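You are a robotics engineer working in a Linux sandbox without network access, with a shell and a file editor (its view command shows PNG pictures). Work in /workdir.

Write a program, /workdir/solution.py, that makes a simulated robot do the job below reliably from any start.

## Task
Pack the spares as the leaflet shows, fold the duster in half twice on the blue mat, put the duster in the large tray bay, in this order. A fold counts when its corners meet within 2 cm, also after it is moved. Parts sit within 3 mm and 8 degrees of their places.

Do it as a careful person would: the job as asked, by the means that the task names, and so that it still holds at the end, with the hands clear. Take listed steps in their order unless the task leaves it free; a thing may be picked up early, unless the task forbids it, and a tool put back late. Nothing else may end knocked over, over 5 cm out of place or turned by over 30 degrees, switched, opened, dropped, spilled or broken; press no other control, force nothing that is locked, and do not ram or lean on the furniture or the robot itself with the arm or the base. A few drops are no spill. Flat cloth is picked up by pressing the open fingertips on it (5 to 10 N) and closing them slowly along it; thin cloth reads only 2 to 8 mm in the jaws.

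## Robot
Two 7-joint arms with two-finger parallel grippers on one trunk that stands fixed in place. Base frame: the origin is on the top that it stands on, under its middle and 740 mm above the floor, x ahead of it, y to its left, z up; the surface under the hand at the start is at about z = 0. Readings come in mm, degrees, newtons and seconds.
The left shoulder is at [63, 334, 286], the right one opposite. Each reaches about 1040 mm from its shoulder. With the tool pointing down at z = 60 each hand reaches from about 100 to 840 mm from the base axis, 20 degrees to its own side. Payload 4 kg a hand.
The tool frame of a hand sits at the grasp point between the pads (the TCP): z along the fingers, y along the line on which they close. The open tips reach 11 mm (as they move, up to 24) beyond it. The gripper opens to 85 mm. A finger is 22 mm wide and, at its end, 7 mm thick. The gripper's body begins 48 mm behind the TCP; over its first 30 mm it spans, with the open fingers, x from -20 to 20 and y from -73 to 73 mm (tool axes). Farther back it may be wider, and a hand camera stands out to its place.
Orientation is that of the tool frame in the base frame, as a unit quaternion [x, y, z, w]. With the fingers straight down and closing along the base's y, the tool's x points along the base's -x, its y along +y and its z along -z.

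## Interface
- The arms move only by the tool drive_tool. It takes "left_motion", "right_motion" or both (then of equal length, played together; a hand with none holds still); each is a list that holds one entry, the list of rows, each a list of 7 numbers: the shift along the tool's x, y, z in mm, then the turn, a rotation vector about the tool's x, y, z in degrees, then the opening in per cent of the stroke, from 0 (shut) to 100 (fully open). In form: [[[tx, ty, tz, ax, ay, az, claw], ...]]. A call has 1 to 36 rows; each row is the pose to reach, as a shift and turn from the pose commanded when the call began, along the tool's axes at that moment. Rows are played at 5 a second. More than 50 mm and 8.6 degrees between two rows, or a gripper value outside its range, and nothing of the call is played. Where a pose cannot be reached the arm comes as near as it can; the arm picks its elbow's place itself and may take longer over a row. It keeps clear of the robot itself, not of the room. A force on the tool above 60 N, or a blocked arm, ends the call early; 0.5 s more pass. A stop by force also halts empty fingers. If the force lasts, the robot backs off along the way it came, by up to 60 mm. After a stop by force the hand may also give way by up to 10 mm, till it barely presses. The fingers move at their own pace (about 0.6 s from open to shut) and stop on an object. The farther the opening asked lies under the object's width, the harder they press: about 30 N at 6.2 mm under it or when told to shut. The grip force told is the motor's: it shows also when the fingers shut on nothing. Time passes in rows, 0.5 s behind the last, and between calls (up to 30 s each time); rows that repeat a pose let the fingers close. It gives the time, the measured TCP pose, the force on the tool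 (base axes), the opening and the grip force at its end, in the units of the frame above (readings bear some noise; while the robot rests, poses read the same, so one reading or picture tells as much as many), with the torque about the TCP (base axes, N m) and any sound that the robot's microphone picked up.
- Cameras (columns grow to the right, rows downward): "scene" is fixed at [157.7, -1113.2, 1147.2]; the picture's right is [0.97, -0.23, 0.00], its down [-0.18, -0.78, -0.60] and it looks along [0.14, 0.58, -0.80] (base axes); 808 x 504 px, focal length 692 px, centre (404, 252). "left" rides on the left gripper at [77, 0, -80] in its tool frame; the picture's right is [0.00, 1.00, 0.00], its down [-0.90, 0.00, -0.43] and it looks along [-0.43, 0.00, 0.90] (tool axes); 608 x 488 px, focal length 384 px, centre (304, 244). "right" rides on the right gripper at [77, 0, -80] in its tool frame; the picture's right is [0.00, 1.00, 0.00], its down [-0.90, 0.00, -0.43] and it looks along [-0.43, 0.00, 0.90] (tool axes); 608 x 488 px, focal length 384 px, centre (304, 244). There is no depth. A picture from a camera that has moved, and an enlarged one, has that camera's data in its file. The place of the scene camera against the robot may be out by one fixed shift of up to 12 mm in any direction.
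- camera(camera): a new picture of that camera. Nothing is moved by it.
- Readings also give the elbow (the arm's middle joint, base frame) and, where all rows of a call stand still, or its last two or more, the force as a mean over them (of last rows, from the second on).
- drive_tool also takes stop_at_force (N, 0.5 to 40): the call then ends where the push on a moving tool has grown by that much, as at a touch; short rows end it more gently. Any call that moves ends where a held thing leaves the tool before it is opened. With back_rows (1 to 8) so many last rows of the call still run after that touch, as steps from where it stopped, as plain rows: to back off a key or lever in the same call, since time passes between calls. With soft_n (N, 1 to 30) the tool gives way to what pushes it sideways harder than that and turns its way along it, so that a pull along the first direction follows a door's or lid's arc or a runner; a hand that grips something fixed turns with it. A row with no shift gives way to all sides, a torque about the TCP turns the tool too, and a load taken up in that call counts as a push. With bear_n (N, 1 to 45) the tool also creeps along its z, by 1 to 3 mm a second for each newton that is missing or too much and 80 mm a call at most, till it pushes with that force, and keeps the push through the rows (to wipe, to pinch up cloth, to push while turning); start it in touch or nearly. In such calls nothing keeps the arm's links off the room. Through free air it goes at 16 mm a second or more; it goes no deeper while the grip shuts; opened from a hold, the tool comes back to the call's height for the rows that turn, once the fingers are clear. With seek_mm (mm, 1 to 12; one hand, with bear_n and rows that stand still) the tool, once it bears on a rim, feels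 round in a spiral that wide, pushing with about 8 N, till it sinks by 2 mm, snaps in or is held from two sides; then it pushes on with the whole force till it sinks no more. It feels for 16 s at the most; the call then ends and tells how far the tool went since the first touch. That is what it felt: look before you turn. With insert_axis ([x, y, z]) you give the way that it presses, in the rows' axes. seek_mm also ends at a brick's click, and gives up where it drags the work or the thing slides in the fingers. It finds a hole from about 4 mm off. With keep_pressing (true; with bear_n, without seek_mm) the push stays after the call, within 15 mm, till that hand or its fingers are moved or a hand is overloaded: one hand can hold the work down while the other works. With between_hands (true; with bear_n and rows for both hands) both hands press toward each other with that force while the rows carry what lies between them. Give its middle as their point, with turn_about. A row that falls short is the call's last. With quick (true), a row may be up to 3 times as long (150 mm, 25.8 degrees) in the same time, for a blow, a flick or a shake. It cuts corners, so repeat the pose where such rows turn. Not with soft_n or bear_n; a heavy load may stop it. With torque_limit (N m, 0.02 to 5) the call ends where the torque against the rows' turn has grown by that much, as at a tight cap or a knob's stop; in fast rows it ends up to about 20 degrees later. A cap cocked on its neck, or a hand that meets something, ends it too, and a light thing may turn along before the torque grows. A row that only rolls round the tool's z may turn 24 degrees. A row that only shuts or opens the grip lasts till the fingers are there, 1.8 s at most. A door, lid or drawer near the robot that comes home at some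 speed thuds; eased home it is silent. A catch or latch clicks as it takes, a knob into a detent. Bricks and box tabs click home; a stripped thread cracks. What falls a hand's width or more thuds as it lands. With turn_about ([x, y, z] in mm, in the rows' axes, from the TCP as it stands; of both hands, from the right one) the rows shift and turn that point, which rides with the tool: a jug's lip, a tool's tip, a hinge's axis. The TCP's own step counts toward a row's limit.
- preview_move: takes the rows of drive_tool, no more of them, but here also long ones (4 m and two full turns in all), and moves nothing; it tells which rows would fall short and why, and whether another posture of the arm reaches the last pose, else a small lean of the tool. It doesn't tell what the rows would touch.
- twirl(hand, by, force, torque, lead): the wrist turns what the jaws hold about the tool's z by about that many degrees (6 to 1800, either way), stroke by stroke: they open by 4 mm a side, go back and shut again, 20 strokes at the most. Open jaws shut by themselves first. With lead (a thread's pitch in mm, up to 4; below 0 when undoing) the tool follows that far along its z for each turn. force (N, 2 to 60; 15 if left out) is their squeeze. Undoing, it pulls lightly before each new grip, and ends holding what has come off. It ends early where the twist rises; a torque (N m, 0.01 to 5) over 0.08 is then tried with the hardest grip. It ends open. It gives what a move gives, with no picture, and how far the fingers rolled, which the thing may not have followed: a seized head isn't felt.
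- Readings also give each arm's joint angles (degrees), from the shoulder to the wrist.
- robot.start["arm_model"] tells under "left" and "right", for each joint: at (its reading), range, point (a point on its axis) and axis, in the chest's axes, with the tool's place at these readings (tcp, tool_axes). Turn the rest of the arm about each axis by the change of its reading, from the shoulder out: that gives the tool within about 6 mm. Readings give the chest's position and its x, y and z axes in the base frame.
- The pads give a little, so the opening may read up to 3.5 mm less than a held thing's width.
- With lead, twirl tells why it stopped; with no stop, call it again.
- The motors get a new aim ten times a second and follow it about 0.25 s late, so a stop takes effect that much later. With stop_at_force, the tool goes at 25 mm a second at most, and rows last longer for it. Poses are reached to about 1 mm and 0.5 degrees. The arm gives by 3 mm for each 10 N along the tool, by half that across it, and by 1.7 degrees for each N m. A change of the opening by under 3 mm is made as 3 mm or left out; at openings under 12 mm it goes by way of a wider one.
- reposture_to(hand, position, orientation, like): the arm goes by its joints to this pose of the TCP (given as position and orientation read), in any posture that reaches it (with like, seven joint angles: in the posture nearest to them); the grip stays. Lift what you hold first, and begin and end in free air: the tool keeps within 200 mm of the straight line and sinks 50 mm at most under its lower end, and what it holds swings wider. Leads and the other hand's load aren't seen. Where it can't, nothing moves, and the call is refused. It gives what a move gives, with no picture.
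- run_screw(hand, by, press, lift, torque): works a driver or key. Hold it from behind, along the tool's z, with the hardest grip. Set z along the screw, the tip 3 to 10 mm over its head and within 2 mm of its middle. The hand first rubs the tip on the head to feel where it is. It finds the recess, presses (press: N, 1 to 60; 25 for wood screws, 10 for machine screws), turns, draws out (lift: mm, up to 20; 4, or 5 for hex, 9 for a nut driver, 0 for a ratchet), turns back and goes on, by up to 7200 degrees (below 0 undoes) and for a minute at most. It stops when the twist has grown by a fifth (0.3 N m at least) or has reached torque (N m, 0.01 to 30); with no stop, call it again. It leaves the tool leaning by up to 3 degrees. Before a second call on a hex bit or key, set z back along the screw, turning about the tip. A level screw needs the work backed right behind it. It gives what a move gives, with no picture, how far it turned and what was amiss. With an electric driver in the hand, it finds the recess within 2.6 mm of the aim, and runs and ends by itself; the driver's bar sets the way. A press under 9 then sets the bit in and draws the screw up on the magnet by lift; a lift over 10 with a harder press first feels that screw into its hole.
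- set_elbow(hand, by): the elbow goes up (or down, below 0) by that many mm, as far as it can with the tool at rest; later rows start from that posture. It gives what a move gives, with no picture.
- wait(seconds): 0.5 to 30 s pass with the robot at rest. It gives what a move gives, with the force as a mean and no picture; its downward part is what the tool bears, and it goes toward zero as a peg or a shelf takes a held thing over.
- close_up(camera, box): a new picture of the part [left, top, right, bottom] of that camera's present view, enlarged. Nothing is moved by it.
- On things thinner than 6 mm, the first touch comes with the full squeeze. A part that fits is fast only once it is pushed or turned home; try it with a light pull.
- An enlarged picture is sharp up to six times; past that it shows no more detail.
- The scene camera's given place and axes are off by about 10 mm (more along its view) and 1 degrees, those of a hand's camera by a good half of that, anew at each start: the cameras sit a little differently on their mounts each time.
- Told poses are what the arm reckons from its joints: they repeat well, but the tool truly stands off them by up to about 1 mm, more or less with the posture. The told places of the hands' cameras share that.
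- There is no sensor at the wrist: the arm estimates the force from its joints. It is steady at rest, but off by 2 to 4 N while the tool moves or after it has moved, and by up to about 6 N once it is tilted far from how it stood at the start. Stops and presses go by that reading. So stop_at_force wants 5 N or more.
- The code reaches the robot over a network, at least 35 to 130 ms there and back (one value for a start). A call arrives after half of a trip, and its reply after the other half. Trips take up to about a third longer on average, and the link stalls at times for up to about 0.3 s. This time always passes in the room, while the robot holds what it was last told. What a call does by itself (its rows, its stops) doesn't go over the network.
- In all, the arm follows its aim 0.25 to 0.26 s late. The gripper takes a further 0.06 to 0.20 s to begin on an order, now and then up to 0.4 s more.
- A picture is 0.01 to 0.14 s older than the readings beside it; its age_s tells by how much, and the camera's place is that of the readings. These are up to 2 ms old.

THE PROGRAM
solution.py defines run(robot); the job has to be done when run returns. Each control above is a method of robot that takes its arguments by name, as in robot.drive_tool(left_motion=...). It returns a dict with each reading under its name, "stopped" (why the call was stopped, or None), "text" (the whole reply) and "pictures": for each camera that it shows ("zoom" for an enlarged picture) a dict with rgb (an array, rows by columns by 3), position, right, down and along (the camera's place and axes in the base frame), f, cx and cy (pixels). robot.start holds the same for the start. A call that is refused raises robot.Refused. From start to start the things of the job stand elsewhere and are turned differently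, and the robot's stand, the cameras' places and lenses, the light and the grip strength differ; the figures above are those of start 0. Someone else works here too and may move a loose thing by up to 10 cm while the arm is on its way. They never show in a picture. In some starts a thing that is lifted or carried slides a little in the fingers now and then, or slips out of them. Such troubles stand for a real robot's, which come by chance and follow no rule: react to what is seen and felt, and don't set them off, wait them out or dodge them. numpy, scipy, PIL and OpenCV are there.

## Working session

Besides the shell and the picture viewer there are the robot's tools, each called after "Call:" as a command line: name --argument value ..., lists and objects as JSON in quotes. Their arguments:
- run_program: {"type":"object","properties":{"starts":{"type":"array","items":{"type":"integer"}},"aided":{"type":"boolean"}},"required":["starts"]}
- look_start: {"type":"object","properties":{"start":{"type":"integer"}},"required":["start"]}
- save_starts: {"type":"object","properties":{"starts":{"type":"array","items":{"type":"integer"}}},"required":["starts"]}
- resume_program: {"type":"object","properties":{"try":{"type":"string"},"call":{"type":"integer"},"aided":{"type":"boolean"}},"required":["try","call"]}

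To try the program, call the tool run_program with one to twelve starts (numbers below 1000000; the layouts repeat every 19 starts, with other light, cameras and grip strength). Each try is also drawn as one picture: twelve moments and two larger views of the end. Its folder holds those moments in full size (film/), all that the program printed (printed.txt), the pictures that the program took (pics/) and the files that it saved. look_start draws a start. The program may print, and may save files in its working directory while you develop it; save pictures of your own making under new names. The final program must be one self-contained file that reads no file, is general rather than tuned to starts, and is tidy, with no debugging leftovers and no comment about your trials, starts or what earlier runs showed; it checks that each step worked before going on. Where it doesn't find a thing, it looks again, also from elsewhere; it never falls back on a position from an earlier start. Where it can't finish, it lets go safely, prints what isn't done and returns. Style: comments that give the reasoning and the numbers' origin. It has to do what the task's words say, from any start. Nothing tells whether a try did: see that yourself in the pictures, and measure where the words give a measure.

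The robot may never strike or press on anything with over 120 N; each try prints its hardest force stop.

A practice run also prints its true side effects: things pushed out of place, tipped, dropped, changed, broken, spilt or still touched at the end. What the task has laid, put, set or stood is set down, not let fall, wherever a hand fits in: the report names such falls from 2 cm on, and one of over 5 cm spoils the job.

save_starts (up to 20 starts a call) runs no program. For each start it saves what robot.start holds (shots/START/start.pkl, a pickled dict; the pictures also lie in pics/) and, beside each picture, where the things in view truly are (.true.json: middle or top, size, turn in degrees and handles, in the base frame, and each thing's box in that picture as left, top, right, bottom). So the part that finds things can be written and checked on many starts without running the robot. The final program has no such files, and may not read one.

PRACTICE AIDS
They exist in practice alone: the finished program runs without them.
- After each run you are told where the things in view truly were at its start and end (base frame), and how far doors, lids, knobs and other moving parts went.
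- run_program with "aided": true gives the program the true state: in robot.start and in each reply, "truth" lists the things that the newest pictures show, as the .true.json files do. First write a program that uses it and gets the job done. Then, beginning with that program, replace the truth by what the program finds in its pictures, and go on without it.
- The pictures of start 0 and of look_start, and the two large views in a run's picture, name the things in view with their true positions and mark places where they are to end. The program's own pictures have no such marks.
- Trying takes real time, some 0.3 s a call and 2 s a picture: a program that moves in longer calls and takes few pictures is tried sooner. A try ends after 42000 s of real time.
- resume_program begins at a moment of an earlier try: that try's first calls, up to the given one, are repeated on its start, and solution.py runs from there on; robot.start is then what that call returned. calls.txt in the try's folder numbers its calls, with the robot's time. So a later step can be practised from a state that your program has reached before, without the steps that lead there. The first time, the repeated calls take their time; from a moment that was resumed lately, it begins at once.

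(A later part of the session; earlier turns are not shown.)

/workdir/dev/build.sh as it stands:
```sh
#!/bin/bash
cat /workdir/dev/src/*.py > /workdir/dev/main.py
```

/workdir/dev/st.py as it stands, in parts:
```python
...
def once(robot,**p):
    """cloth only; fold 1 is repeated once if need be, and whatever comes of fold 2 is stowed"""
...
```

```bash
cd /workdir && sed -n 1,420p dev/src/g_fold.py
```

```text
# --------------------------------------------------------------------------- the duster

CLOTH_TOP = MAT_TOP + 2.0
# Mat coordinates that leave room for both hands between the trunk, the right arm's foot, the leaflet and the tray.
RIGHT_HEM, NEAR_HEM, FAR_HEM = 160.0, -65.0, 205.0
LAYER = 0.85    # thickness of the cloth under a pressing finger
PINCH = 45.0    # opening from which flat cloth is gathered
INSET = 18.0    # from a corner to the middle of the fingers that hold it
OTHER = {"left": "right", "right": "left"}
ABREAST, WIDEST = 195.0, 285.0   # least and greatest distance of the hands side by side


class Folder:
    """Spreads the duster, folds it and lays it in the bay."""

    def __init__(self, bench):
        self.bench, self.arms, self.mat = bench, bench.arms, bench.mat
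        self.yaw = self.mat.yaw + 180   # jaws across the line between the hands, cameras toward the tray
        self.sure = []                  # places known to be the cloth's own corners
        self.used = []                  # places where it was last held
        self.drawn = None               # the way that it was last drawn over the mat

    # ---- looking

    def view_of(self, hand, place, height):
        """The outline from right above `place`. The camera is tipped so that it shows above the fingers."""
        pose = Pose.looking(at_height(place, 0) - self.mat.u * height * np.tan(np.radians(13)),
                            height / np.cos(np.radians(13)), self.yaw, 13)
        return Outline(self.bench.look(hand, pose), CLOTH_TOP)

    def survey(self, place=None):
        """The whole outline, wherever the duster has got to."""
        mat = self.mat
        place = mat(0, 70) if place is None else place
        self.bench.park("right")
        for hand, place in (("left", place), ("left", mat(-120, 120)), ("right", mat(300, 0)), ("left", mat(20, 250))):
            if hand == "right":
                self.bench.park("left")
            outline = self.view_of(hand, place, 540)
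            if outline.area and not outline.whole and np.hypot(*(outline.middle - place)[:2]) > 40:
                outline = self.view_of(hand, outline.middle, 560)
            if outline.area:
                return outline
            self.bench.park(hand)
        raise Trouble("the duster was not found")

    # ---- taking hold

    def reach(self, hand, tips, yaw, gap=0.0, way=None):
        """The pose with the fingertips at `tips`, leaning toward `way` as much as the arm needs. By
        default that is along the fingers' width, so that both of them touch."""
        if way is None:
            way = heading(yaw) * np.sign(heading(yaw) @ (SHOULDER[hand] - tips))
        pose = Pose.of_tips(tips, yaw, 0 * UP, gap)
        for _ in range(3):
            pose = Pose.of_tips(tips, yaw, Pose(pose.place, yaw).eased(hand, way).lean, gap)
        return pose

    def strain(self, hand, grip):
        """How awkward a grip is, from 0 on; infinite if the hand would be too near the tray's walls or the leaflet."""
        (u, v), in_tray = self.mat.local(grip.place), self.bench.tray.local(grip.place)
        lean = np.linalg.norm(grip.lean)
        clear = u < 188 and v < (220 if u > -20 else 300) or hand == "right" and np.all(abs(in_tray - BAY_CENTRE) < (72, 58))
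        if not clear or lean > 36 or np.hypot(*grip.place[:2]) < 80:
            return np.inf
        return lean / 100 + max(abs(grip.yaw - 110) - 60, 0) / 200

    def corner_grip(self, hand, outline, corner, toward, inset=INSET):
        """Jaws across the hem that runs from this corner toward the other hand, the outer finger off the cloth."""
        hem = unit(sum(corner.edges)) if corner.angle < 60 else max(corner.edges, key=lambda edge: edge @ toward)
        hem = hem if hem @ toward > 0.7 else toward
        frame = Frame(corner.place, bearing(hem))
        along, across = frame.local(outline.points).T
        under = across[(abs(along - inset) < 8) & (abs(across) < 45)]
        side = np.sign(frame.v @ (outline.middle - corner.place))
        # 6 mm inside the hem; a tip that is narrower than the jaws is taken by its middle.
        if len(under) == 0:
            offset = 0.0
        elif np.ptp(under) > 6 and (abs(along - inset)[abs(across) < 45] < 2).sum() > 5 and np.ptp(under) < 34:
            offset = (under.max() + under.min()) / 2
        else:
            offset = side * (np.percentile(side * under, 15) + 6)
        yaw = bearing(hem if hand == "left" else -hem) + 180
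        return self.reach(hand, frame(inset, offset, CLOTH_TOP), 135 + wrap(yaw - 135), PINCH)

    def holding(self, *hands):
        return all(self.arms.width(hand) > 1.0 for hand in hands)   # empty jaws read 0

    def pinch(self, grips):
        """Press the open fingertips on the cloth and shut them slowly."""
        arms = self.arms
        if not arms.go(**{hand: grip.shifted(85 * UP) for hand, grip in grips.items()}):
            return False
        arms.go(15.0, **{hand: grip.shifted(18 * UP) for hand, grip in grips.items()})
        for hand in grips:
            for _ in range(2):
                if arms.force(hand)[2] < 3.5:
                    arms.touch(hand, arms.aim[hand].place[2] - grips[hand].place[2] + 9)
        for _ in range(3):   # cloth that slides from under a finger ends the call, as if it had been dropped
            wide = max(arms.width(hand) for hand in grips)
            if wide < 13 or arms.play({hand: [arms.aim[hand].but(gap=gap) for gap in closing(wide)] for hand in grips}, bear_n=7):
                break
        log("  pinched", *[(h[0], round(arms.measured(h).place[2]), arms.width(h)) for h in grips])
        return self.holding(*grips)

    def let_go(self, *hands, gap=36.0):
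        self.arms.jaws(3, **{hand: gap for hand in hands})
        self.arms.lift(130, *hands, step=15.0)

    def ready(self):
        """Poses from which the hands can get to any grips side by side."""
        return {"left": Pose(self.mat(-80, 100, 220), self.yaw), "right": Pose(self.mat(160, 100, 220), self.yaw)}

    def abreast(self, us, path):
        """Poses that take the fingertips of the hands, each at its u, along a path of (v, z)."""
        return {hand: [self.reach(hand, self.mat(u, v, z), self.yaw, way=-self.mat.v) for v, z in path] for hand, u in us.items()}

    def track(self, us, path, step=20.0):
        return self.arms.go(step, -self.mat.v, **self.abreast(us, path))

    def raising(self, grips, us, z):
        """Poses from two grips up to the height z over the mat's middle. The hands swing round each
        other, since on straight lines they could come too close."""
        starts = {hand: grip.shifted(60 * UP).but(gap=0.0) for hand, grip in grips.items()}
        ends = self.abreast(us, [(100, z)])
        rows = {hand: [starts[hand]] for hand in HANDS}
        for t in (0.25, 0.5, 0.75, 1.0):
            left, right = (starts[hand].toward(ends[hand][0], t) for hand in HANDS)
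            line = right.place - left.place
            apart = unit(line) * max(us["right"] - us["left"] - np.linalg.norm(line), 0) / 2
            rows["left"].append(left.shifted(-apart).eased("left"))
            rows["right"].append(right.shifted(apart).eased("right"))
        return rows

    @staticmethod
    def stations(grips, beyond):
        """The hands' u that keep their distance, with `beyond` mm of cloth outside the right one."""
        span = min(np.hypot(*(grips["right"].place - grips["left"].place)[:2]), WIDEST)
        return {"left": RIGHT_HEM - beyond - span, "right": RIGHT_HEM - beyond}

    # ---- spreading

    def rate(self, corner):
        def among(places):
            return any(np.hypot(*(corner.place - p)[:2]) < 35 for p in places)
        return corner.clean + 0.2 * (corner.angle < 100) + 0.4 * among(self.sure) - 0.3 * among(self.used)

    def best_pair(self, outline):
        """The two places most likely to be the ends of one hem, and the grips for them; None if there are none."""
        plans = []
        for left, right in outline.pairs():
            span = np.linalg.norm(right.place - left.place)
            toward = unit(right.place - left.place)
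            # The arms can cross only a little. Two doubled corners would just keep the folds between them.
            if span > ABREAST + 2 * INSET and toward[1] < 0.5 and max(left.clean, right.clean) > 0.55:
                # A grip creases the corner beside it. Once the duster is open, they are taken as far off as there is room for.
                inset = min((span - ABREAST) / 2, 2 * INSET if outline.area > 0.85 * DUSTER ** 2 else INSET)
                grips = {"left": self.corner_grip("left", outline, left, toward, inset),
                         "right": self.corner_grip("right", outline, right, -toward, inset)}
                merit = self.rate(left) + self.rate(right) - sum(self.strain(*g) for g in grips.items())
                merit += (span < DUSTER + 15) * (0.3 + 0.5 * outline.straight(left.place, right.place))
                if outline.area > 0.85 * DUSTER ** 2:   # from the far side it is laid out best, with the fingers plumb
                    merit += 0.4 * (min(self.mat.local(c.place)[1] for c in (left, right)) > 130)
                plans.append((merit, (left, right), grips, inset + right.short))
        for merit, pair, grips, overhang in sorted((p for p in plans if p[0] > -np.inf), key=lambda plan: -plan[0])[:8]:
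            up = self.raising(grips, self.stations(grips, overhang), 290)
            if self.arms.can({hand: [self.ready()[hand], grip.shifted(85 * UP), grip] + up[hand] for hand, grip in grips.items()}):
                log(" pair", merit, *[c.clean for c in pair], *[c.short for c in pair], *[self.mat.local(g.place) for g in grips.values()],
                    *[round(g.yaw) for g in grips.values()], np.linalg.norm(grips["right"].lean))
                return pair, grips, overhang
            log(" cannot", merit, *[self.mat.local(g.place) for g in grips.values()])
        return None

    def lay_out(self, beyond, onward, stretch):
        """Hang the duster from both hands and lay it out toward the far (1) or near (-1) side of the mat."""
        mat, arms = self.mat, self.arms
        us = self.stations(arms.aim, beyond)
        arms.go(25.0, **self.raising(arms.aim, us, 290))
        if not self.holding(*HANDS):
            return self.go_on_singly()
        room = us["left"] - (us["right"] - WIDEST)
        if stretch and room > 15:
            # A stop at 5 N comes some 15 mm after the cloth is taut, as the arms give.
            arms.go(5.0, left=arms.aim["left"].shifted(-room * mat.u), stop_at_force=5)
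            us["left"] = min(us["left"], mat.local(arms.aim["left"].place)[0] + 15)
            log("  taut", us["right"] - us["left"], arms.now["stopped"] and "stop", arms.force("left") @ mat.u)
        first, last = (NEAR_HEM - 22, FAR_HEM - 15) if onward > 0 else (FAR_HEM + 5, NEAR_HEM + 8)
        # Some 245 mm hang below the fingers. The hands go a little farther than that, so that it ends up taut.
        for path, step in (([(first, 290), (first, 262)], 25.0), ([(last - 70 * onward, 70), (last, 12)], 15.0)):
            if not self.holding(*HANDS) or not self.track(us, path, step):
                return self.go_on_singly()
        log("  held", arms.width("left"), arms.width("right"))
        self.let_go(*HANDS)
        self.used = [mat(us["left"] - INSET, last + 15 * onward), mat(RIGHT_HEM, last + 15 * onward)]
        self.drawn = onward * mat.v

    def go_on_singly(self):
        """One of two hands has lost the duster: the other still has to lay it down."""
        hand = max(HANDS, key=self.arms.width)
        log("  singly", hand, self.arms.width(hand))
        self.let_go(OTHER[hand])
        self.bench.park(OTHER[hand])
        if self.holding(hand):
            self.trail(hand)
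        self.let_go(hand)

    def hang_out(self, outline, pair, grips, overhang):
        left, right = (corner.place for corner in pair)
        # It leaves the jaws cleanly only if it trails on the side where it lay when they took it. That matters
        # when these are surely its corners; if not, it is laid outward, where its next ones are best reached.
        beyond = np.cross(right - left, outline.middle - left)[2] > 0
        onward = -1 if beyond and min(self.rate(c) for c in pair) > P["natural"] else 1
        self.arms.go(**self.ready())
        self.sure, self.used = [], [left, right]
        if self.pinch(grips):
            self.lay_out(overhang, onward, stretch=not outline.straight(left, right))
        else:
            self.let_go(*HANDS)

    def drag_out(self, outline):
        """Begin afresh: hang the duster from one hand, by its top layer."""
        plans = []
        for corner in outline.corners():
            inward = unit(sum(corner.edges))
            for hand in HANDS:
                for depth in (40, 70):
                    grip = self.reach(hand, corner.place + depth * inward, 135 + wrap(bearing(inward) - 45, 180), PINCH)
                    plans.append((self.rate(corner) - self.strain(hand, grip) - (hand == "right") - depth / 30, hand, grip, corner))
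        for merit, hand, grip, corner in sorted(plans, key=lambda plan: -plan[0]):
            self.bench.park(OTHER[hand])
            if merit > -np.inf and self.arms.can({hand: [grip.shifted(85 * UP), grip]}):
                log(" drag", hand, self.mat.local(grip.place), grip.yaw)
                self.sure, self.used = [], [corner.place]
                if not (self.pinch({hand: grip}) and self.trail(hand)):
                    self.let_go(hand)
                return
        raise Trouble("the duster lies where it can't be picked up")

    def trail(self, hand):
        """Draw the hanging duster out along the mat. What trails farthest is a corner. Hung from that
        as well, it shows the next corners. True if it has been let go."""
        mat, arms = self.mat, self.arms
        start, end = (mat(130, 60, 365), mat(-140, 180, 40)) if hand == "left" else (mat(-90, 130, 400), mat(150, 110, 40))
        arms.lift(250 if hand == "left" else 400, hand, step=25.0)
        for place, step in ((start, 25.0), (end, 20.0)):
            if self.holding(hand):
                arms.go(step, **{hand: Pose(place, self.yaw)})
        self.used, self.drawn = [], unit(at_height(end - start, 0))
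        if hand == "right" or not self.holding(hand):
            return False
        outline = self.view_tail()
        tail = min(outline.corners() if outline.area else [], key=lambda c: c.place @ self.drawn, default=None)
        if tail is None:
            return False
        grip = self.corner_grip("right", outline, tail, unit(at_height(end - tail.place, 0)))
        log(" tail", mat.local(grip.place), grip.yaw, np.linalg.norm(grip.lean))
        if np.hypot(*(grip.place - end)[:2]) < ABREAST - 20 or self.strain("right", grip) == np.inf or not arms.can(
                {"right": [grip.shifted(85 * UP), grip]}):
            return False
        if not self.pinch({"right": grip}):
            self.let_go("right")
            return False
        self.lay_out(INSET, 1, stretch=True)
        self.sure = self.used[1:]
        return True

    def view_tail(self):
        return Outline(self.bench.look("right", Pose.looking(self.mat(20, 100), 420, self.yaw, 20)), CLOTH_TOP)

    def lies_flat(self, outline, limit):
        """Its corners, if it lies open and none of them is short by `limit`."""
        quad = outline.quad(self.mat.yaw)
        short, bulge = outline.misfit(quad)
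        log(" flat?", outline.area / DUSTER ** 2, lengths(quad), short, bulge, outline.flat.sum() / outline.area)
        square = np.all(abs(lengths(quad) - DUSTER) < 13) and outline.area > 0.9 * DUSTER ** 2
        return quad if outline.whole and square and max(*short, bulge) < limit else None

    def straighten(self, outline):
        """Of a duster that lies open but for its corners: get those out, be they folded over or tucked under."""
        for mend, least in ((self.roll_out, 8), (self.untuck, 11), (self.roll_out, 11)):
            if (quad := self.lies_flat(outline, 45)) is None or (short := outline.misfit(quad)[0]).max() < least:
                break
            for k in np.flatnonzero(short >= least):
                mend(quad[k], outward(quad, k), short[k], 1)
            outline = self.survey(quad.mean(axis=0))
        return outline

    def part_tails(self, outline):
        """Doubled over, it trails two corners, one on the other, just where a finger has to press. Draw the
        upper one back; or, if that turns out to be the longer one, farther out. Gives the new outline."""
        tail = outline.farthest(-self.drawn)
        inward = unit(at_height(outline.middle - tail, 0))
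        self.draw(tail + 68 * inward, 45 * inward, 2)
        outline = self.survey()
        if ((shorter := outline.farthest(-self.drawn)) - tail) @ inward > 12:
            self.draw(shorter + 35 * inward, -75 * inward, 2)
            outline = self.survey()
        return outline

    def spread(self):
        """Lay the duster out again and again, each time by its best corners, until it lies flat. Gives its corners."""
        best, stale, self.used, self.drawn = 0.0, 0, [], None
        for rounds in range(ROUNDS):
            outline = self.straighten(self.survey())
            if (quad := self.lies_flat(outline, 13 + rounds / 2)) is not None:   # a curl that stays is put up with in the end
                return quad
            open_part = outline.area / DUSTER ** 2
            if self.drawn is not None:   # what trails farthest lies farthest from the hands, and of a square that is a corner
                outline = self.part_tails(outline) if 0.33 < open_part < 0.6 else outline
                self.sure, self.drawn = self.sure + [outline.farthest(-self.drawn)], None
            best, stale = (open_part, 0) if open_part > min(best + 0.08, 0.8) else (best, stale + 1)
            if stale < 2 and (plan := self.best_pair(outline)) is not None:
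                self.hang_out(outline, *plan)
            else:
                self.drag_out(outline)
                best, stale = 0.0, 0
        raise Trouble("the duster could not be spread flat")

    # ---- smoothing

    def pressing(self, hand, place, yaw, layers, height):
        """The pose of the shut fingers at this height over where they would press that many layers flat."""
        in_tray = np.all(abs(self.bench.tray.local(place)) < TRAY_HALF)
        floor = TRAY_FLOOR if in_tray else MAT_TOP * (abs(self.mat.local(place)).max() < MAT_HALF + 6)
        lean = np.linalg.norm(self.reach(hand, at_height(place, floor), yaw, way=-self.mat.v).lean)
        touch = floor + LAYER * layers + 7 * np.sin(np.radians(lean))   # leaning, they touch with an edge
        return self.reach(hand, at_height(place, touch + height), yaw, way=-self.mat.v)

    def stroke(self, origin, way, layers, path, step):
        """Take the shut fingers of either hand along a path of (distance from `origin` along `way`, height).
        The arm gives 3 mm at 10 N, so that a height of -1 presses lightly and one of -3 firmly."""
        square = sorted((y for y in bearing(way) + (-90, 90, 270, 450) if -25 < y < 295), key=lambda y: abs(y - 135))
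        for hand in HANDS:
            self.bench.park(OTHER[hand])
            for yaw in (*square, self.yaw):
                rows = [self.pressing(hand, origin + d * way, yaw, layers, z)
                        for d, z in ((path[0][0], 70), (path[0][0], 25), *path, (path[-1][0], 25))]
                if self.strain(hand, rows[len(rows) // 2]) < np.inf and self.arms.can({hand: [rows[0], rows[2], rows[-2]]}):
                    self.arms.go(**{hand: rows[:2]})
                    self.arms.go(step, -self.mat.v, **{hand: rows[2:]})
                    self.arms.lift(110, hand)
                    return
        log("  no stroke")

    def roll_out(self, corner, way, short, layers):
        """Pat toward a corner in low hops. The hops lift a dog-ear over, and the pats take out its crease.
        A plain stroke would not do: the cloth clings to the fingers and pleats ahead of them."""
        reach = max(2 * short + 15, 37)
        stops, hop = np.linspace(-reach, -4, int(reach / 12) + 1, retstep=True)
        path = [(d + ahead, z) for d in stops for ahead, z in ((0, 6), (0, 2), (0, -3), (0, -3), (0, 2.5), (hop / 2, 6))]
        self.stroke(corner, way, layers, path[:-1], 8.0)
        log("  rolled", short, snap=1)

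    def untuck(self, corner, way, short, layers):
        """Press on a corner that is tucked under and draw it inward: its tip clings to what is below and comes
        out behind the fingers. Then step back onto the tip and draw it out to its place."""
        on, off = -0.9 * short - 7, -2.9 * short - 11
        self.stroke(corner, way, layers, [(on, 2), (on, -1), (on, -1), (off, -1), (off, -1), (off, 5), (off + short, 5),
                                          (off + short, -2), (off + short, -2), (-7, -1), (-7, -3), (-7, -3)], 4.0)
        log("  untucked", short, snap=1)

    def draw(self, start, way, layers):
        """Move the top layer by one finger. The others stay, as the mat holds better than cloth on cloth."""
        by = np.linalg.norm(way)
        self.stroke(start, way / by, layers, [(0, 8), (0, 2), (0, -1), (0, -1), (by, -1), (by, -1)], 8.0)

    def smooth(self, hand, pins, way, layers, above=5.0):
        """Hold the cloth down at each pin with one finger and spread the other along `way`, just `above` it. That
        rolls out a hem that lies curled back. The hand leans so that only the first finger presses. False if out of reach."""
        arms, yaw = self.arms, 150 + wrap(bearing(way) - 60, 180)

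        def pose(pin, gap):
            lean = np.arcsin(above / (gap + 7))
            tips = at_height(pin, MAT_TOP + LAYER * layers) + (gap / 2 + 7) * (np.cos(lean) * way + np.sin(lean) * UP)
            return Pose.of_tips(tips, yaw, np.degrees(lean) * way, gap)
        self.bench.park(OTHER[hand])
        for pin in pins:
            rows = [pose(pin, gap) for gap in (16, *np.arange(16, STROKE + 1, 4.6))]
            if self.strain(hand, rows[-1]) == np.inf or not arms.can({hand: [rows[0].shifted(45 * UP), rows[0], rows[-1]]}):
                log("  no smooth", hand)
                return False
            arms.go(**{hand: rows[0].shifted(45 * UP)})
            arms.go(8.0, **{hand: [rows[0].shifted(z * UP) for z in (8, 2, -2)]})
            arms.play({hand: [row.shifted(-2 * UP) for row in rows] + [rows[-1].shifted(z * UP) for z in (8, 45)]})
        arms.lift(110, hand)
        log("  smoothed", snap=1)
        return True

    def corner(self, hand, quad, k, floor=0.0):
        """A close look at the far right (0) or far left (1) corner of a stack: where the top layer's corner
        is, and the one that shows farthest from it."""
        frame = Frame(quad[k], bearing(quad[0] - quad[1]) + 90 * k)
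        view = self.bench.look(hand, Pose.looking(frame(-50, -20, floor) if k else frame(-38, -38, floor), 230, self.yaw + 45 + 45 * k, 19))
        top, other = (frame(*p) for p in layers_at(view, frame))
        log("  corner", k, self.mat.local(top), self.mat.local(other), snap=view)
        return top, other

    # ---- folding

    def fold_once(self, quad):
        """Lift it by its midline, so that both halves hang equally long, and lay them toward the near side."""
        left, right = (quad[1] + quad[2]) / 2, (quad[0] + quad[3]) / 2
        along = unit(right - left)
        yaw, off = 135 + wrap(bearing(along) + 45), P["bias"] * np.cross(UP, along)
        grips = {"left": self.reach("left", left + 35 * along + off, yaw, PINCH), "right": self.reach("right", right - 35 * along + off, yaw, PINCH)}
        self.arms.go(**self.ready())
        if self.pinch(grips):
            us = self.stations(self.arms.aim, 28)
            self.arms.go(15.0, **self.raising(self.arms.aim, us, 166))
            self.track(us, [(205, 166)])
            self.track(us, [(190, 136), (153, 101), (115, 61), (75, 26), (35, 12)], 12.0)
            log("  held", self.arms.width("left"), self.arms.width("right"))
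        self.let_go(*HANDS, gap=34.0)

    def take_edge(self, hand, edge, inward, layers, depth, draw, outer):
        """Take all layers at an edge, where a pinch would gather only the top one. One finger presses on them and
        draws the top layer inward by `draw`, till it stands at `depth` from the edge. Then the other comes down
        at `outer` from the edge, on the bared bottom layer or on the mat, and brings that up to the first."""
```

```bash
cd /workdir && sed -n 420,570p dev/src/g_fold.py && cat dev/src/z_run.py && cat dev/src/a_head.py
```

```text
        at `outer` from the edge, on the bared bottom layer or on the mat, and brings that up to the first."""
        arms, yaw = self.arms, 135 + wrap(bearing(inward) - 45, 180)
        high, low = LAYER * layers, LAYER * (outer > 0)

        def pose(inner, gap, level, z):   # the hand rolls so that the outer finger is on that level
            tips = at_height(edge, MAT_TOP + (high + level) / 2 + z) + (inner - max(gap, 8) / 2) * inward
            return Pose.of_tips(tips, yaw, np.degrees((high - level) / (max(gap, 14) + 7)) * inward, gap)
        wide = depth - outer
        down = [pose(depth - draw, wide, low + 5, z) for z in (60, 10, 3, -1, -1)]
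        shut = [pose(depth, gap, low, -1.8) for gap in (wide, *closing(wide))]
        self.bench.park(OTHER[hand])
        if not arms.can({hand: [down[0], down[-1], shut[-1]]}):
            log("  no take")
            return False
        arms.go(**{hand: down[0]})
        arms.go(8.0, **{hand: down[1:]})
        arms.go(4.0, **{hand: [pose(depth, wide, low + 5, -1)] * 2})
        arms.play({hand: shut}, bear_n=7)
        arms.go(3.0, **{hand: [arms.aim[hand].but(gap=0.0).shifted(4 * UP)] * 3})
        log("  taken", draw, arms.width(hand), snap=1)
        if arms.width(hand) > 2.2:   # the top layer alone, doubled, reads 2 mm at most
            return True
        self.let_go(hand)
        return False

    def fold_twice(self, outline, quad, shift):
        """Turn the right end over onto the left one like a page. The top layer's corners lie `shift` to the
        right of the bottom one's. False if it wasn't got hold of."""
        arms, share = self.arms, 0.66   # held nearer the open side, which would otherwise trail behind
        start, end = (share * far + (1 - share) * near for far, near in ((quad[0], quad[3]), (quad[1], quad[2])))
        along = unit(end - start)
        start = outline.edge(start, along) + max(share * shift - 2, 0) * along
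        depth = 56   # enough for both layers to arch up between the fingers without kinking
        if not self.take_edge("left", start, along, 2, depth, max(15 + share * shift, 6), 9):
            return False
        held, hinge = arms.aim["left"].but(gap=0.0), at_height((start + end) / 2, 0)
        radius = (end - start) @ along / 2 - depth + P["radius"]
        arms.go(8.0, left=[held.shifted(3 * along + 15 * UP), held.shifted(20 * along + 45 * UP)])
        # The fingers lean over with the page, so that the hem flops outward when they open.
        arms.go(12.0, left=[Pose.of_tips(hinge - radius * np.cos(np.pi * t) * along + (8 + 10 * t + 70 * np.sin(np.pi * t)) * UP,
                                         held.yaw, -40 * t * along, 0.0) for t in np.linspace(0, 1, 9)[2:]])
        arms.jaws(2, left=24.0)
        out = arms.aim["left"].but(lean=-20 * along)
        arms.go(6.0, left=[out.shifted(50 * along + 2 * UP), out.shifted(55 * along + 60 * UP)])
        log("  turned", snap=1)
        return True

    def measure(self, hand, place, height, length):
        """Outline and corners of the folded duster; no corners unless it is half its width by this length."""
        self.bench.park(OTHER[hand])
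        outline = self.view_of(hand, place, height)
        if not outline.area:
            return outline, None
        quad = outline.quad(self.mat.yaw)
        log(" measure", lengths(quad), *outline.misfit(quad), outline.whole, snap=1)
        return outline, quad if np.all(abs(lengths(quad) - (length, DUSTER / 2 + 3) * 2) < 18) else None

    def apart(self, hand, place):
        """How far the corners of the twice folded duster are from meeting, as far as they show."""
        quad = self.measure(hand, place, 330, DUSTER / 2 + 3)[1]
        if quad is None:
            return np.inf
        top, other = self.corner(hand, quad, 1)
        self.sure = [top]
        log(" APART", hand, np.linalg.norm(top - other), np.linalg.norm((top - quad[1])[:2]), snap=1)
        return max(np.linalg.norm((top - p)[:2]) for p in (other, quad[1]))

    def fold(self):
        """Spread it and fold it twice. Gives how far its corners are from meeting."""
        self.fold_once(self.spread())
        self.sure = []
        return self.fold_again()

    def fold_again(self):
        middle = self.mat(30, 85)
        outline, quad = self.measure("left", middle, 500, DUSTER)
        if quad is None:
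            return np.inf
        for k in (0, 1):
            self.roll_out(quad[k], outward(quad, k), outline.misfit(quad)[0][k], 2)
        for _ in range(3):
            outline, quad = self.measure("left", middle, 500, DUSTER)
            if quad is None:
                break
            (right, right_under), (left, left_under) = (self.corner("left", quad, k) for k in (0, 1))
            along = unit(quad[0] - quad[1])
            shift = (right - right_under + left - left_under) @ along   # the bottom layer shows at one end only
            log(" shift", shift)
            if max(np.linalg.norm(right - right_under), np.linalg.norm(left - left_under)) > 22:
                break
            if self.fold_twice(outline, quad, shift):
                top = self.corner("left", quad, 1)[0]
                self.roll_out(quad[1], outward(quad, 1), min(np.linalg.norm((top - quad[1])[:2]) / 2, 30), 4)
                return self.apart("left", (quad[1] + quad[2]) / 2 + DUSTER / 4 * along)
        return np.inf

    # ---- putting away

    def stow(self):
        """Take it by the second fold and draw it over the mat and the tray's rim into the bay. It never
        hangs free, for then its layers would slide apart. False if it wasn't got hold of."""
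        arms, tray = self.arms, self.bench.tray
        depth = 28 + P["stand"]
        for _ in range(3):
            outline, quad = self.measure("left", self.mat(-30, 85), 330, DUSTER / 2 + 3)
            if quad is None:
                return False
            ahead = unit(quad[0] + quad[3] - quad[1] - quad[2])
            edge = outline.edge((quad[0] + quad[3]) / 2, -ahead)
            # Drawing the top back stands the fold up, so that the jaws take it by its very crease.
            if self.take_edge("right", edge, -ahead, 4, depth, P["stand"], -12):
                break
        else:
            return False

        def pose(place, z, way, lean=25):   # the fingers point back to the cloth that trails from them
            return Pose.of_tips(at_height(place, z), 135 + wrap(bearing(way) - 45), -lean * way, 0.0)
        start, gate = edge - (depth - 4) * ahead, tray(-150, -45)
        way = unit(at_height(gate - start - 25 * ahead, 0))
        arms.go(10.0, right=[pose(start + 3 * ahead, 14, ahead, 15), pose(start + 25 * ahead, 20, unit(ahead + way))])
        arms.go(15.0, right=[pose(start + 25 * ahead + 50 * way, 20, way), pose(gate - 30 * way, 30, way), pose(gate, 46, unit(way + tray.u))])
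        log("  gate", arms.width("right"), snap=1)
        # 22 mm over the rim, which keeps the drooping ends of the fold clear of it.
        arms.go(12.0, right=[pose(tray(u, v), z, tray.u, lean) for u, v, z, lean in
                             ((-100, -60, 46, 25), (-40, -64, 38, 25), (0, -64, 24, 25), (60, -64, 14, 35))])
        arms.jaws(3, right=24.0)
        arms.go(10.0, right=arms.aim["right"].shifted(14 * tray.u + 10 * UP))
        arms.lift(120, "right")
        return True

    def in_bay(self):
        """Whether all of it lies within the bay's walls."""
        tray = self.bench.tray
        outline = self.view_of("right", tray(*BAY_CENTRE), 330)
        return outline.area > 0 and np.all(abs(tray.local(outline.points) - BAY_CENTRE) < BAY_HALF)


def closing(wide):
    """Openings for a slow pinch. Under 12 mm each step would go by way of a wider one, so the last stretch is one step."""
    return [wide, wide, wide, *np.arange(wide - 4, 12.5, -4), 0, 0, 0]


ROUNDS = 14
LIMITS = (16, 25)
P = dict(bias=0, natural=0.6, radius=7, stand=17)


# --------------------------------------------------------------------------- the job

def log(*words, show=False, snap=0):
    pass


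def fold_and_stow(bench, packer):
    """Begin again from the open duster until it lies in the bay with its corners together."""
    folder = Folder(bench)
    for limit in LIMITS:
        if folder.fold() < limit:
            if packer and not packer.sits(SPARES[-1]):
                packer.misplaced()   # finds the tray anew
            if folder.stow() and folder.in_bay() and folder.apart("right", bench.tray(*BAY_CENTRE)) < limit + 2:
                return
        log(" REDO", round(bench.arms.now["time_s"]))
    raise Trouble("the duster does not lie in the bay with its corners together")


def clear_hands(bench):
    """Set down whatever a hand still holds, and take both out of the way."""
    arms = bench.arms
    for hand in HANDS:
        if arms.width(hand) > 1.0 and arms.now[hand + "_grip_force"] > 6:
            arms.touch(hand, max(arms.aim[hand].place[2] - 30, 1), 6)
            arms.jaws(3, **{hand: min(arms.width(hand) + 20, STROKE)})
        arms.lift(HOVER, hand)
    for hand in HANDS:
        bench.park(hand)


def run(robot):
    bench = Bench(robot)
    packer = Packer(bench)
    undone = "the spares are not packed, and the duster is not folded or put away"
    try:
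        bench.get_bearings()
        packer.pack_all()
        undone = "the duster is not folded and put away"
        fold_and_stow(bench, packer)
        undone = "the spares are not all in place"
        if wrong := packer.misplaced():
            raise Trouble(f"the {wrong[0].name} has left its holder")
        print("Done: the spares are packed, and the folded duster lies in the bay.")
    except (Trouble, robot.Refused) as trouble:
        print(f"Not done: {undone} ({trouble}).")
    clear_hands(bench)
"""Pack the spares, fold the duster twice on the mat and lay it in the large tray bay.

Lengths are in mm and angles in degrees. Sizes of the things are their catalogue sizes;
where the things stand is always read from the pictures of the two hand cameras.
"""
import cv2
import numpy as np
from scipy import ndimage
from scipy.optimize import least_squares
from scipy.spatial.transform import Rotation

HANDS = ("left", "right")
UP = np.array([0.0, 0.0, 1.0])
STROKE = 85.0                              # full opening of the jaws
CAMERA_AT = np.array([77.0, 0.0, -80.0])   # hand camera in the tool frame
CAMERA_TILT = 25.5                         # its axis against the tool's: asin(0.43)
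WRIST = 310.0                              # TCP to the centre of the wrist
SHOULDER = {"left": np.array([63.0, 334, 286]), "right": np.array([63.0, -334, 286])}
FOLDED_ARM = 262.0                         # least shoulder-to-wrist span the elbow allows

# The tray in its own frame: u along the rows of holders, v from the bay to the holders.
TRAY_HALF = (113.0, 165.0)
TRAY_FLOOR, TRAY_RIM = 4.0, 24.0
BAY_CENTRE, BAY_HALF = (0.0, -64.0), (110.0, 95.0)
DIVIDER = 31.0                             # v of the wall between the bay and the holders
RING_TOP, RING_WALL = 20.0, 3.0
MAT_HALF, MAT_TOP = 190.0, 3.0
DUSTER = 270.0                             # side of the open duster


class Spare:
    """A part. `bands` are its stretches as (colour, width, (from height, to height)), the telling one
    first; `tips` is the height above its foot at which the fingertips hold it; `seat` is its holder
    in the tray frame and `holder` that holder's colour."""

    def __init__(self, name, size, height, bands, tips, seat, holder):
        self.name, self.size, self.height, self.bands = name, size, height, bands
        self.tips, self.seat, self.holder = tips, seat, holder
        self.colour, _, self.band = bands[0]
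        self.boxy = size[0] != size[1]
        self.two_headed = bands[0][0] == bands[-1][0]   # both ends look alike from afar
        self.radius = np.hypot(*size) / 2 if self.boxy else size[0] / 2
        self.play = 1.0 if self.boxy else 1.5     # between it and its holder, each side
        self.skin, self.normals, self.paint = self.sample()
        self.colours = np.array([colour for colour, _, _ in bands])[self.paint]

    def sample(self):
        """Some 300 evenly spread points of the surface, with their normals and their band's number."""
        x, y, z = grid = np.mgrid[-20:20, -20:20, -2:66] + 0.5
        solid = np.zeros(x.shape, int)
        for k, (_, width, (low, high)) in enumerate(self.bands):
            across = (abs(x) < width / 2) & (abs(y) < self.size[1] / 2) if self.boxy else np.hypot(x, y) < width / 2
            solid[across & (low < z) & (z < high)] = k + 1
        slope = -np.array(np.gradient(ndimage.gaussian_filter(np.float32(solid > 0), 1.0)))
        shell = np.flatnonzero((solid > 0) & ~ndimage.binary_erosion(solid > 0))
        chosen = np.random.default_rng(0).permutation(shell)[:300]
        normals = slope.reshape(3, -1).T[chosen]
        normals /= np.linalg.norm(normals, axis=1, keepdims=True) + 1e-9
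        return grid.reshape(3, -1).T[chosen] + normals / 2, normals, solid.ravel()[chosen] - 1


def nozzle(colour, u):
    return Spare(colour + " nozzle", (18, 18), 46, ((colour, 18, (13, 31)), ("brass", 18, (0, 13))), 19, (u, 65), colour)


# In the order of the leaflet's steps 2 to 7, each with the holder that the leaflet shows.
SPARES = (
    Spare("oil dropper", (30, 30), 74, (("amber", 30, (1, 47)), ("amber", 23, (47, 52)), ("plain", 16, (52, 64))),
          26, (-81, 129), "amber"),
    Spare("grease pot", (36, 36), 32, (("blue", 36, (24, 32)), ("plain", 34, (0, 24))), 20, (-27, 129), "blue"),
    Spare("test wire spool", (33, 33), 34, (("black", 33, (32, 34)), ("copper", 30, (2, 32)), ("black", 33, (0, 2))),
          20, (27, 129), "brown"),
    Spare("fuse pack", (36, 22), 32, (("plain", 36, (0, 32)),), 19, (81, 129), "bright"),
    Spare("spare sensor", (22, 22), 46, (("black", 22, (36, 46)), ("plain", 21, (0, 36))), 22, (81, 65), "black"),
    nozzle("green", 27), nozzle("yellow", -27), nozzle("red", -81),
)
RINGED = tuple(s for s in SPARES if s.holder in ("amber", "blue", "green", "yellow", "red"))   # these mark the tray


class Trouble(Exception):
    """A step that could not be finished."""


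def heading(angle):
    a = np.radians(angle)
    return np.array([np.cos(a), np.sin(a), 0.0])


def bearing(d):
    return np.degrees(np.arctan2(d[1], d[0]))


def wrap(angle, period=360.0):
    return (angle + period / 2) % period - period / 2


def unit(d):
    return d / max(np.linalg.norm(d), 1e-9)


def at_height(p, z):
    return np.array([p[0], p[1], z], float)


class Frame:
    """A place and a turn on the table; calling it maps (u, v, z) to the base frame."""

    def __init__(self, centre, yaw):
        self.centre, self.yaw = at_height(centre, 0), float(yaw)
        self.u, self.v = heading(yaw), heading(yaw + 90)

    def __call__(self, u, v, z=0.0):
        u, v, z = (np.asarray(x, float)[..., None] for x in (u, v, z))
        return self.centre + u * self.u + v * self.v + z * UP

    def local(self, p):
        d = np.asarray(p, float)[..., :2] - self.centre[:2]
        return np.stack([d @ self.u[:2], d @ self.v[:2]], -1)
```

```bash
cd /workdir && bash dev/build.sh && cat > solution.py <<'E'
import sys; sys.path.insert(0,'/workdir/dev')
import st
def run(robot): st.once(robot)
E
```

```text
(no output)
```

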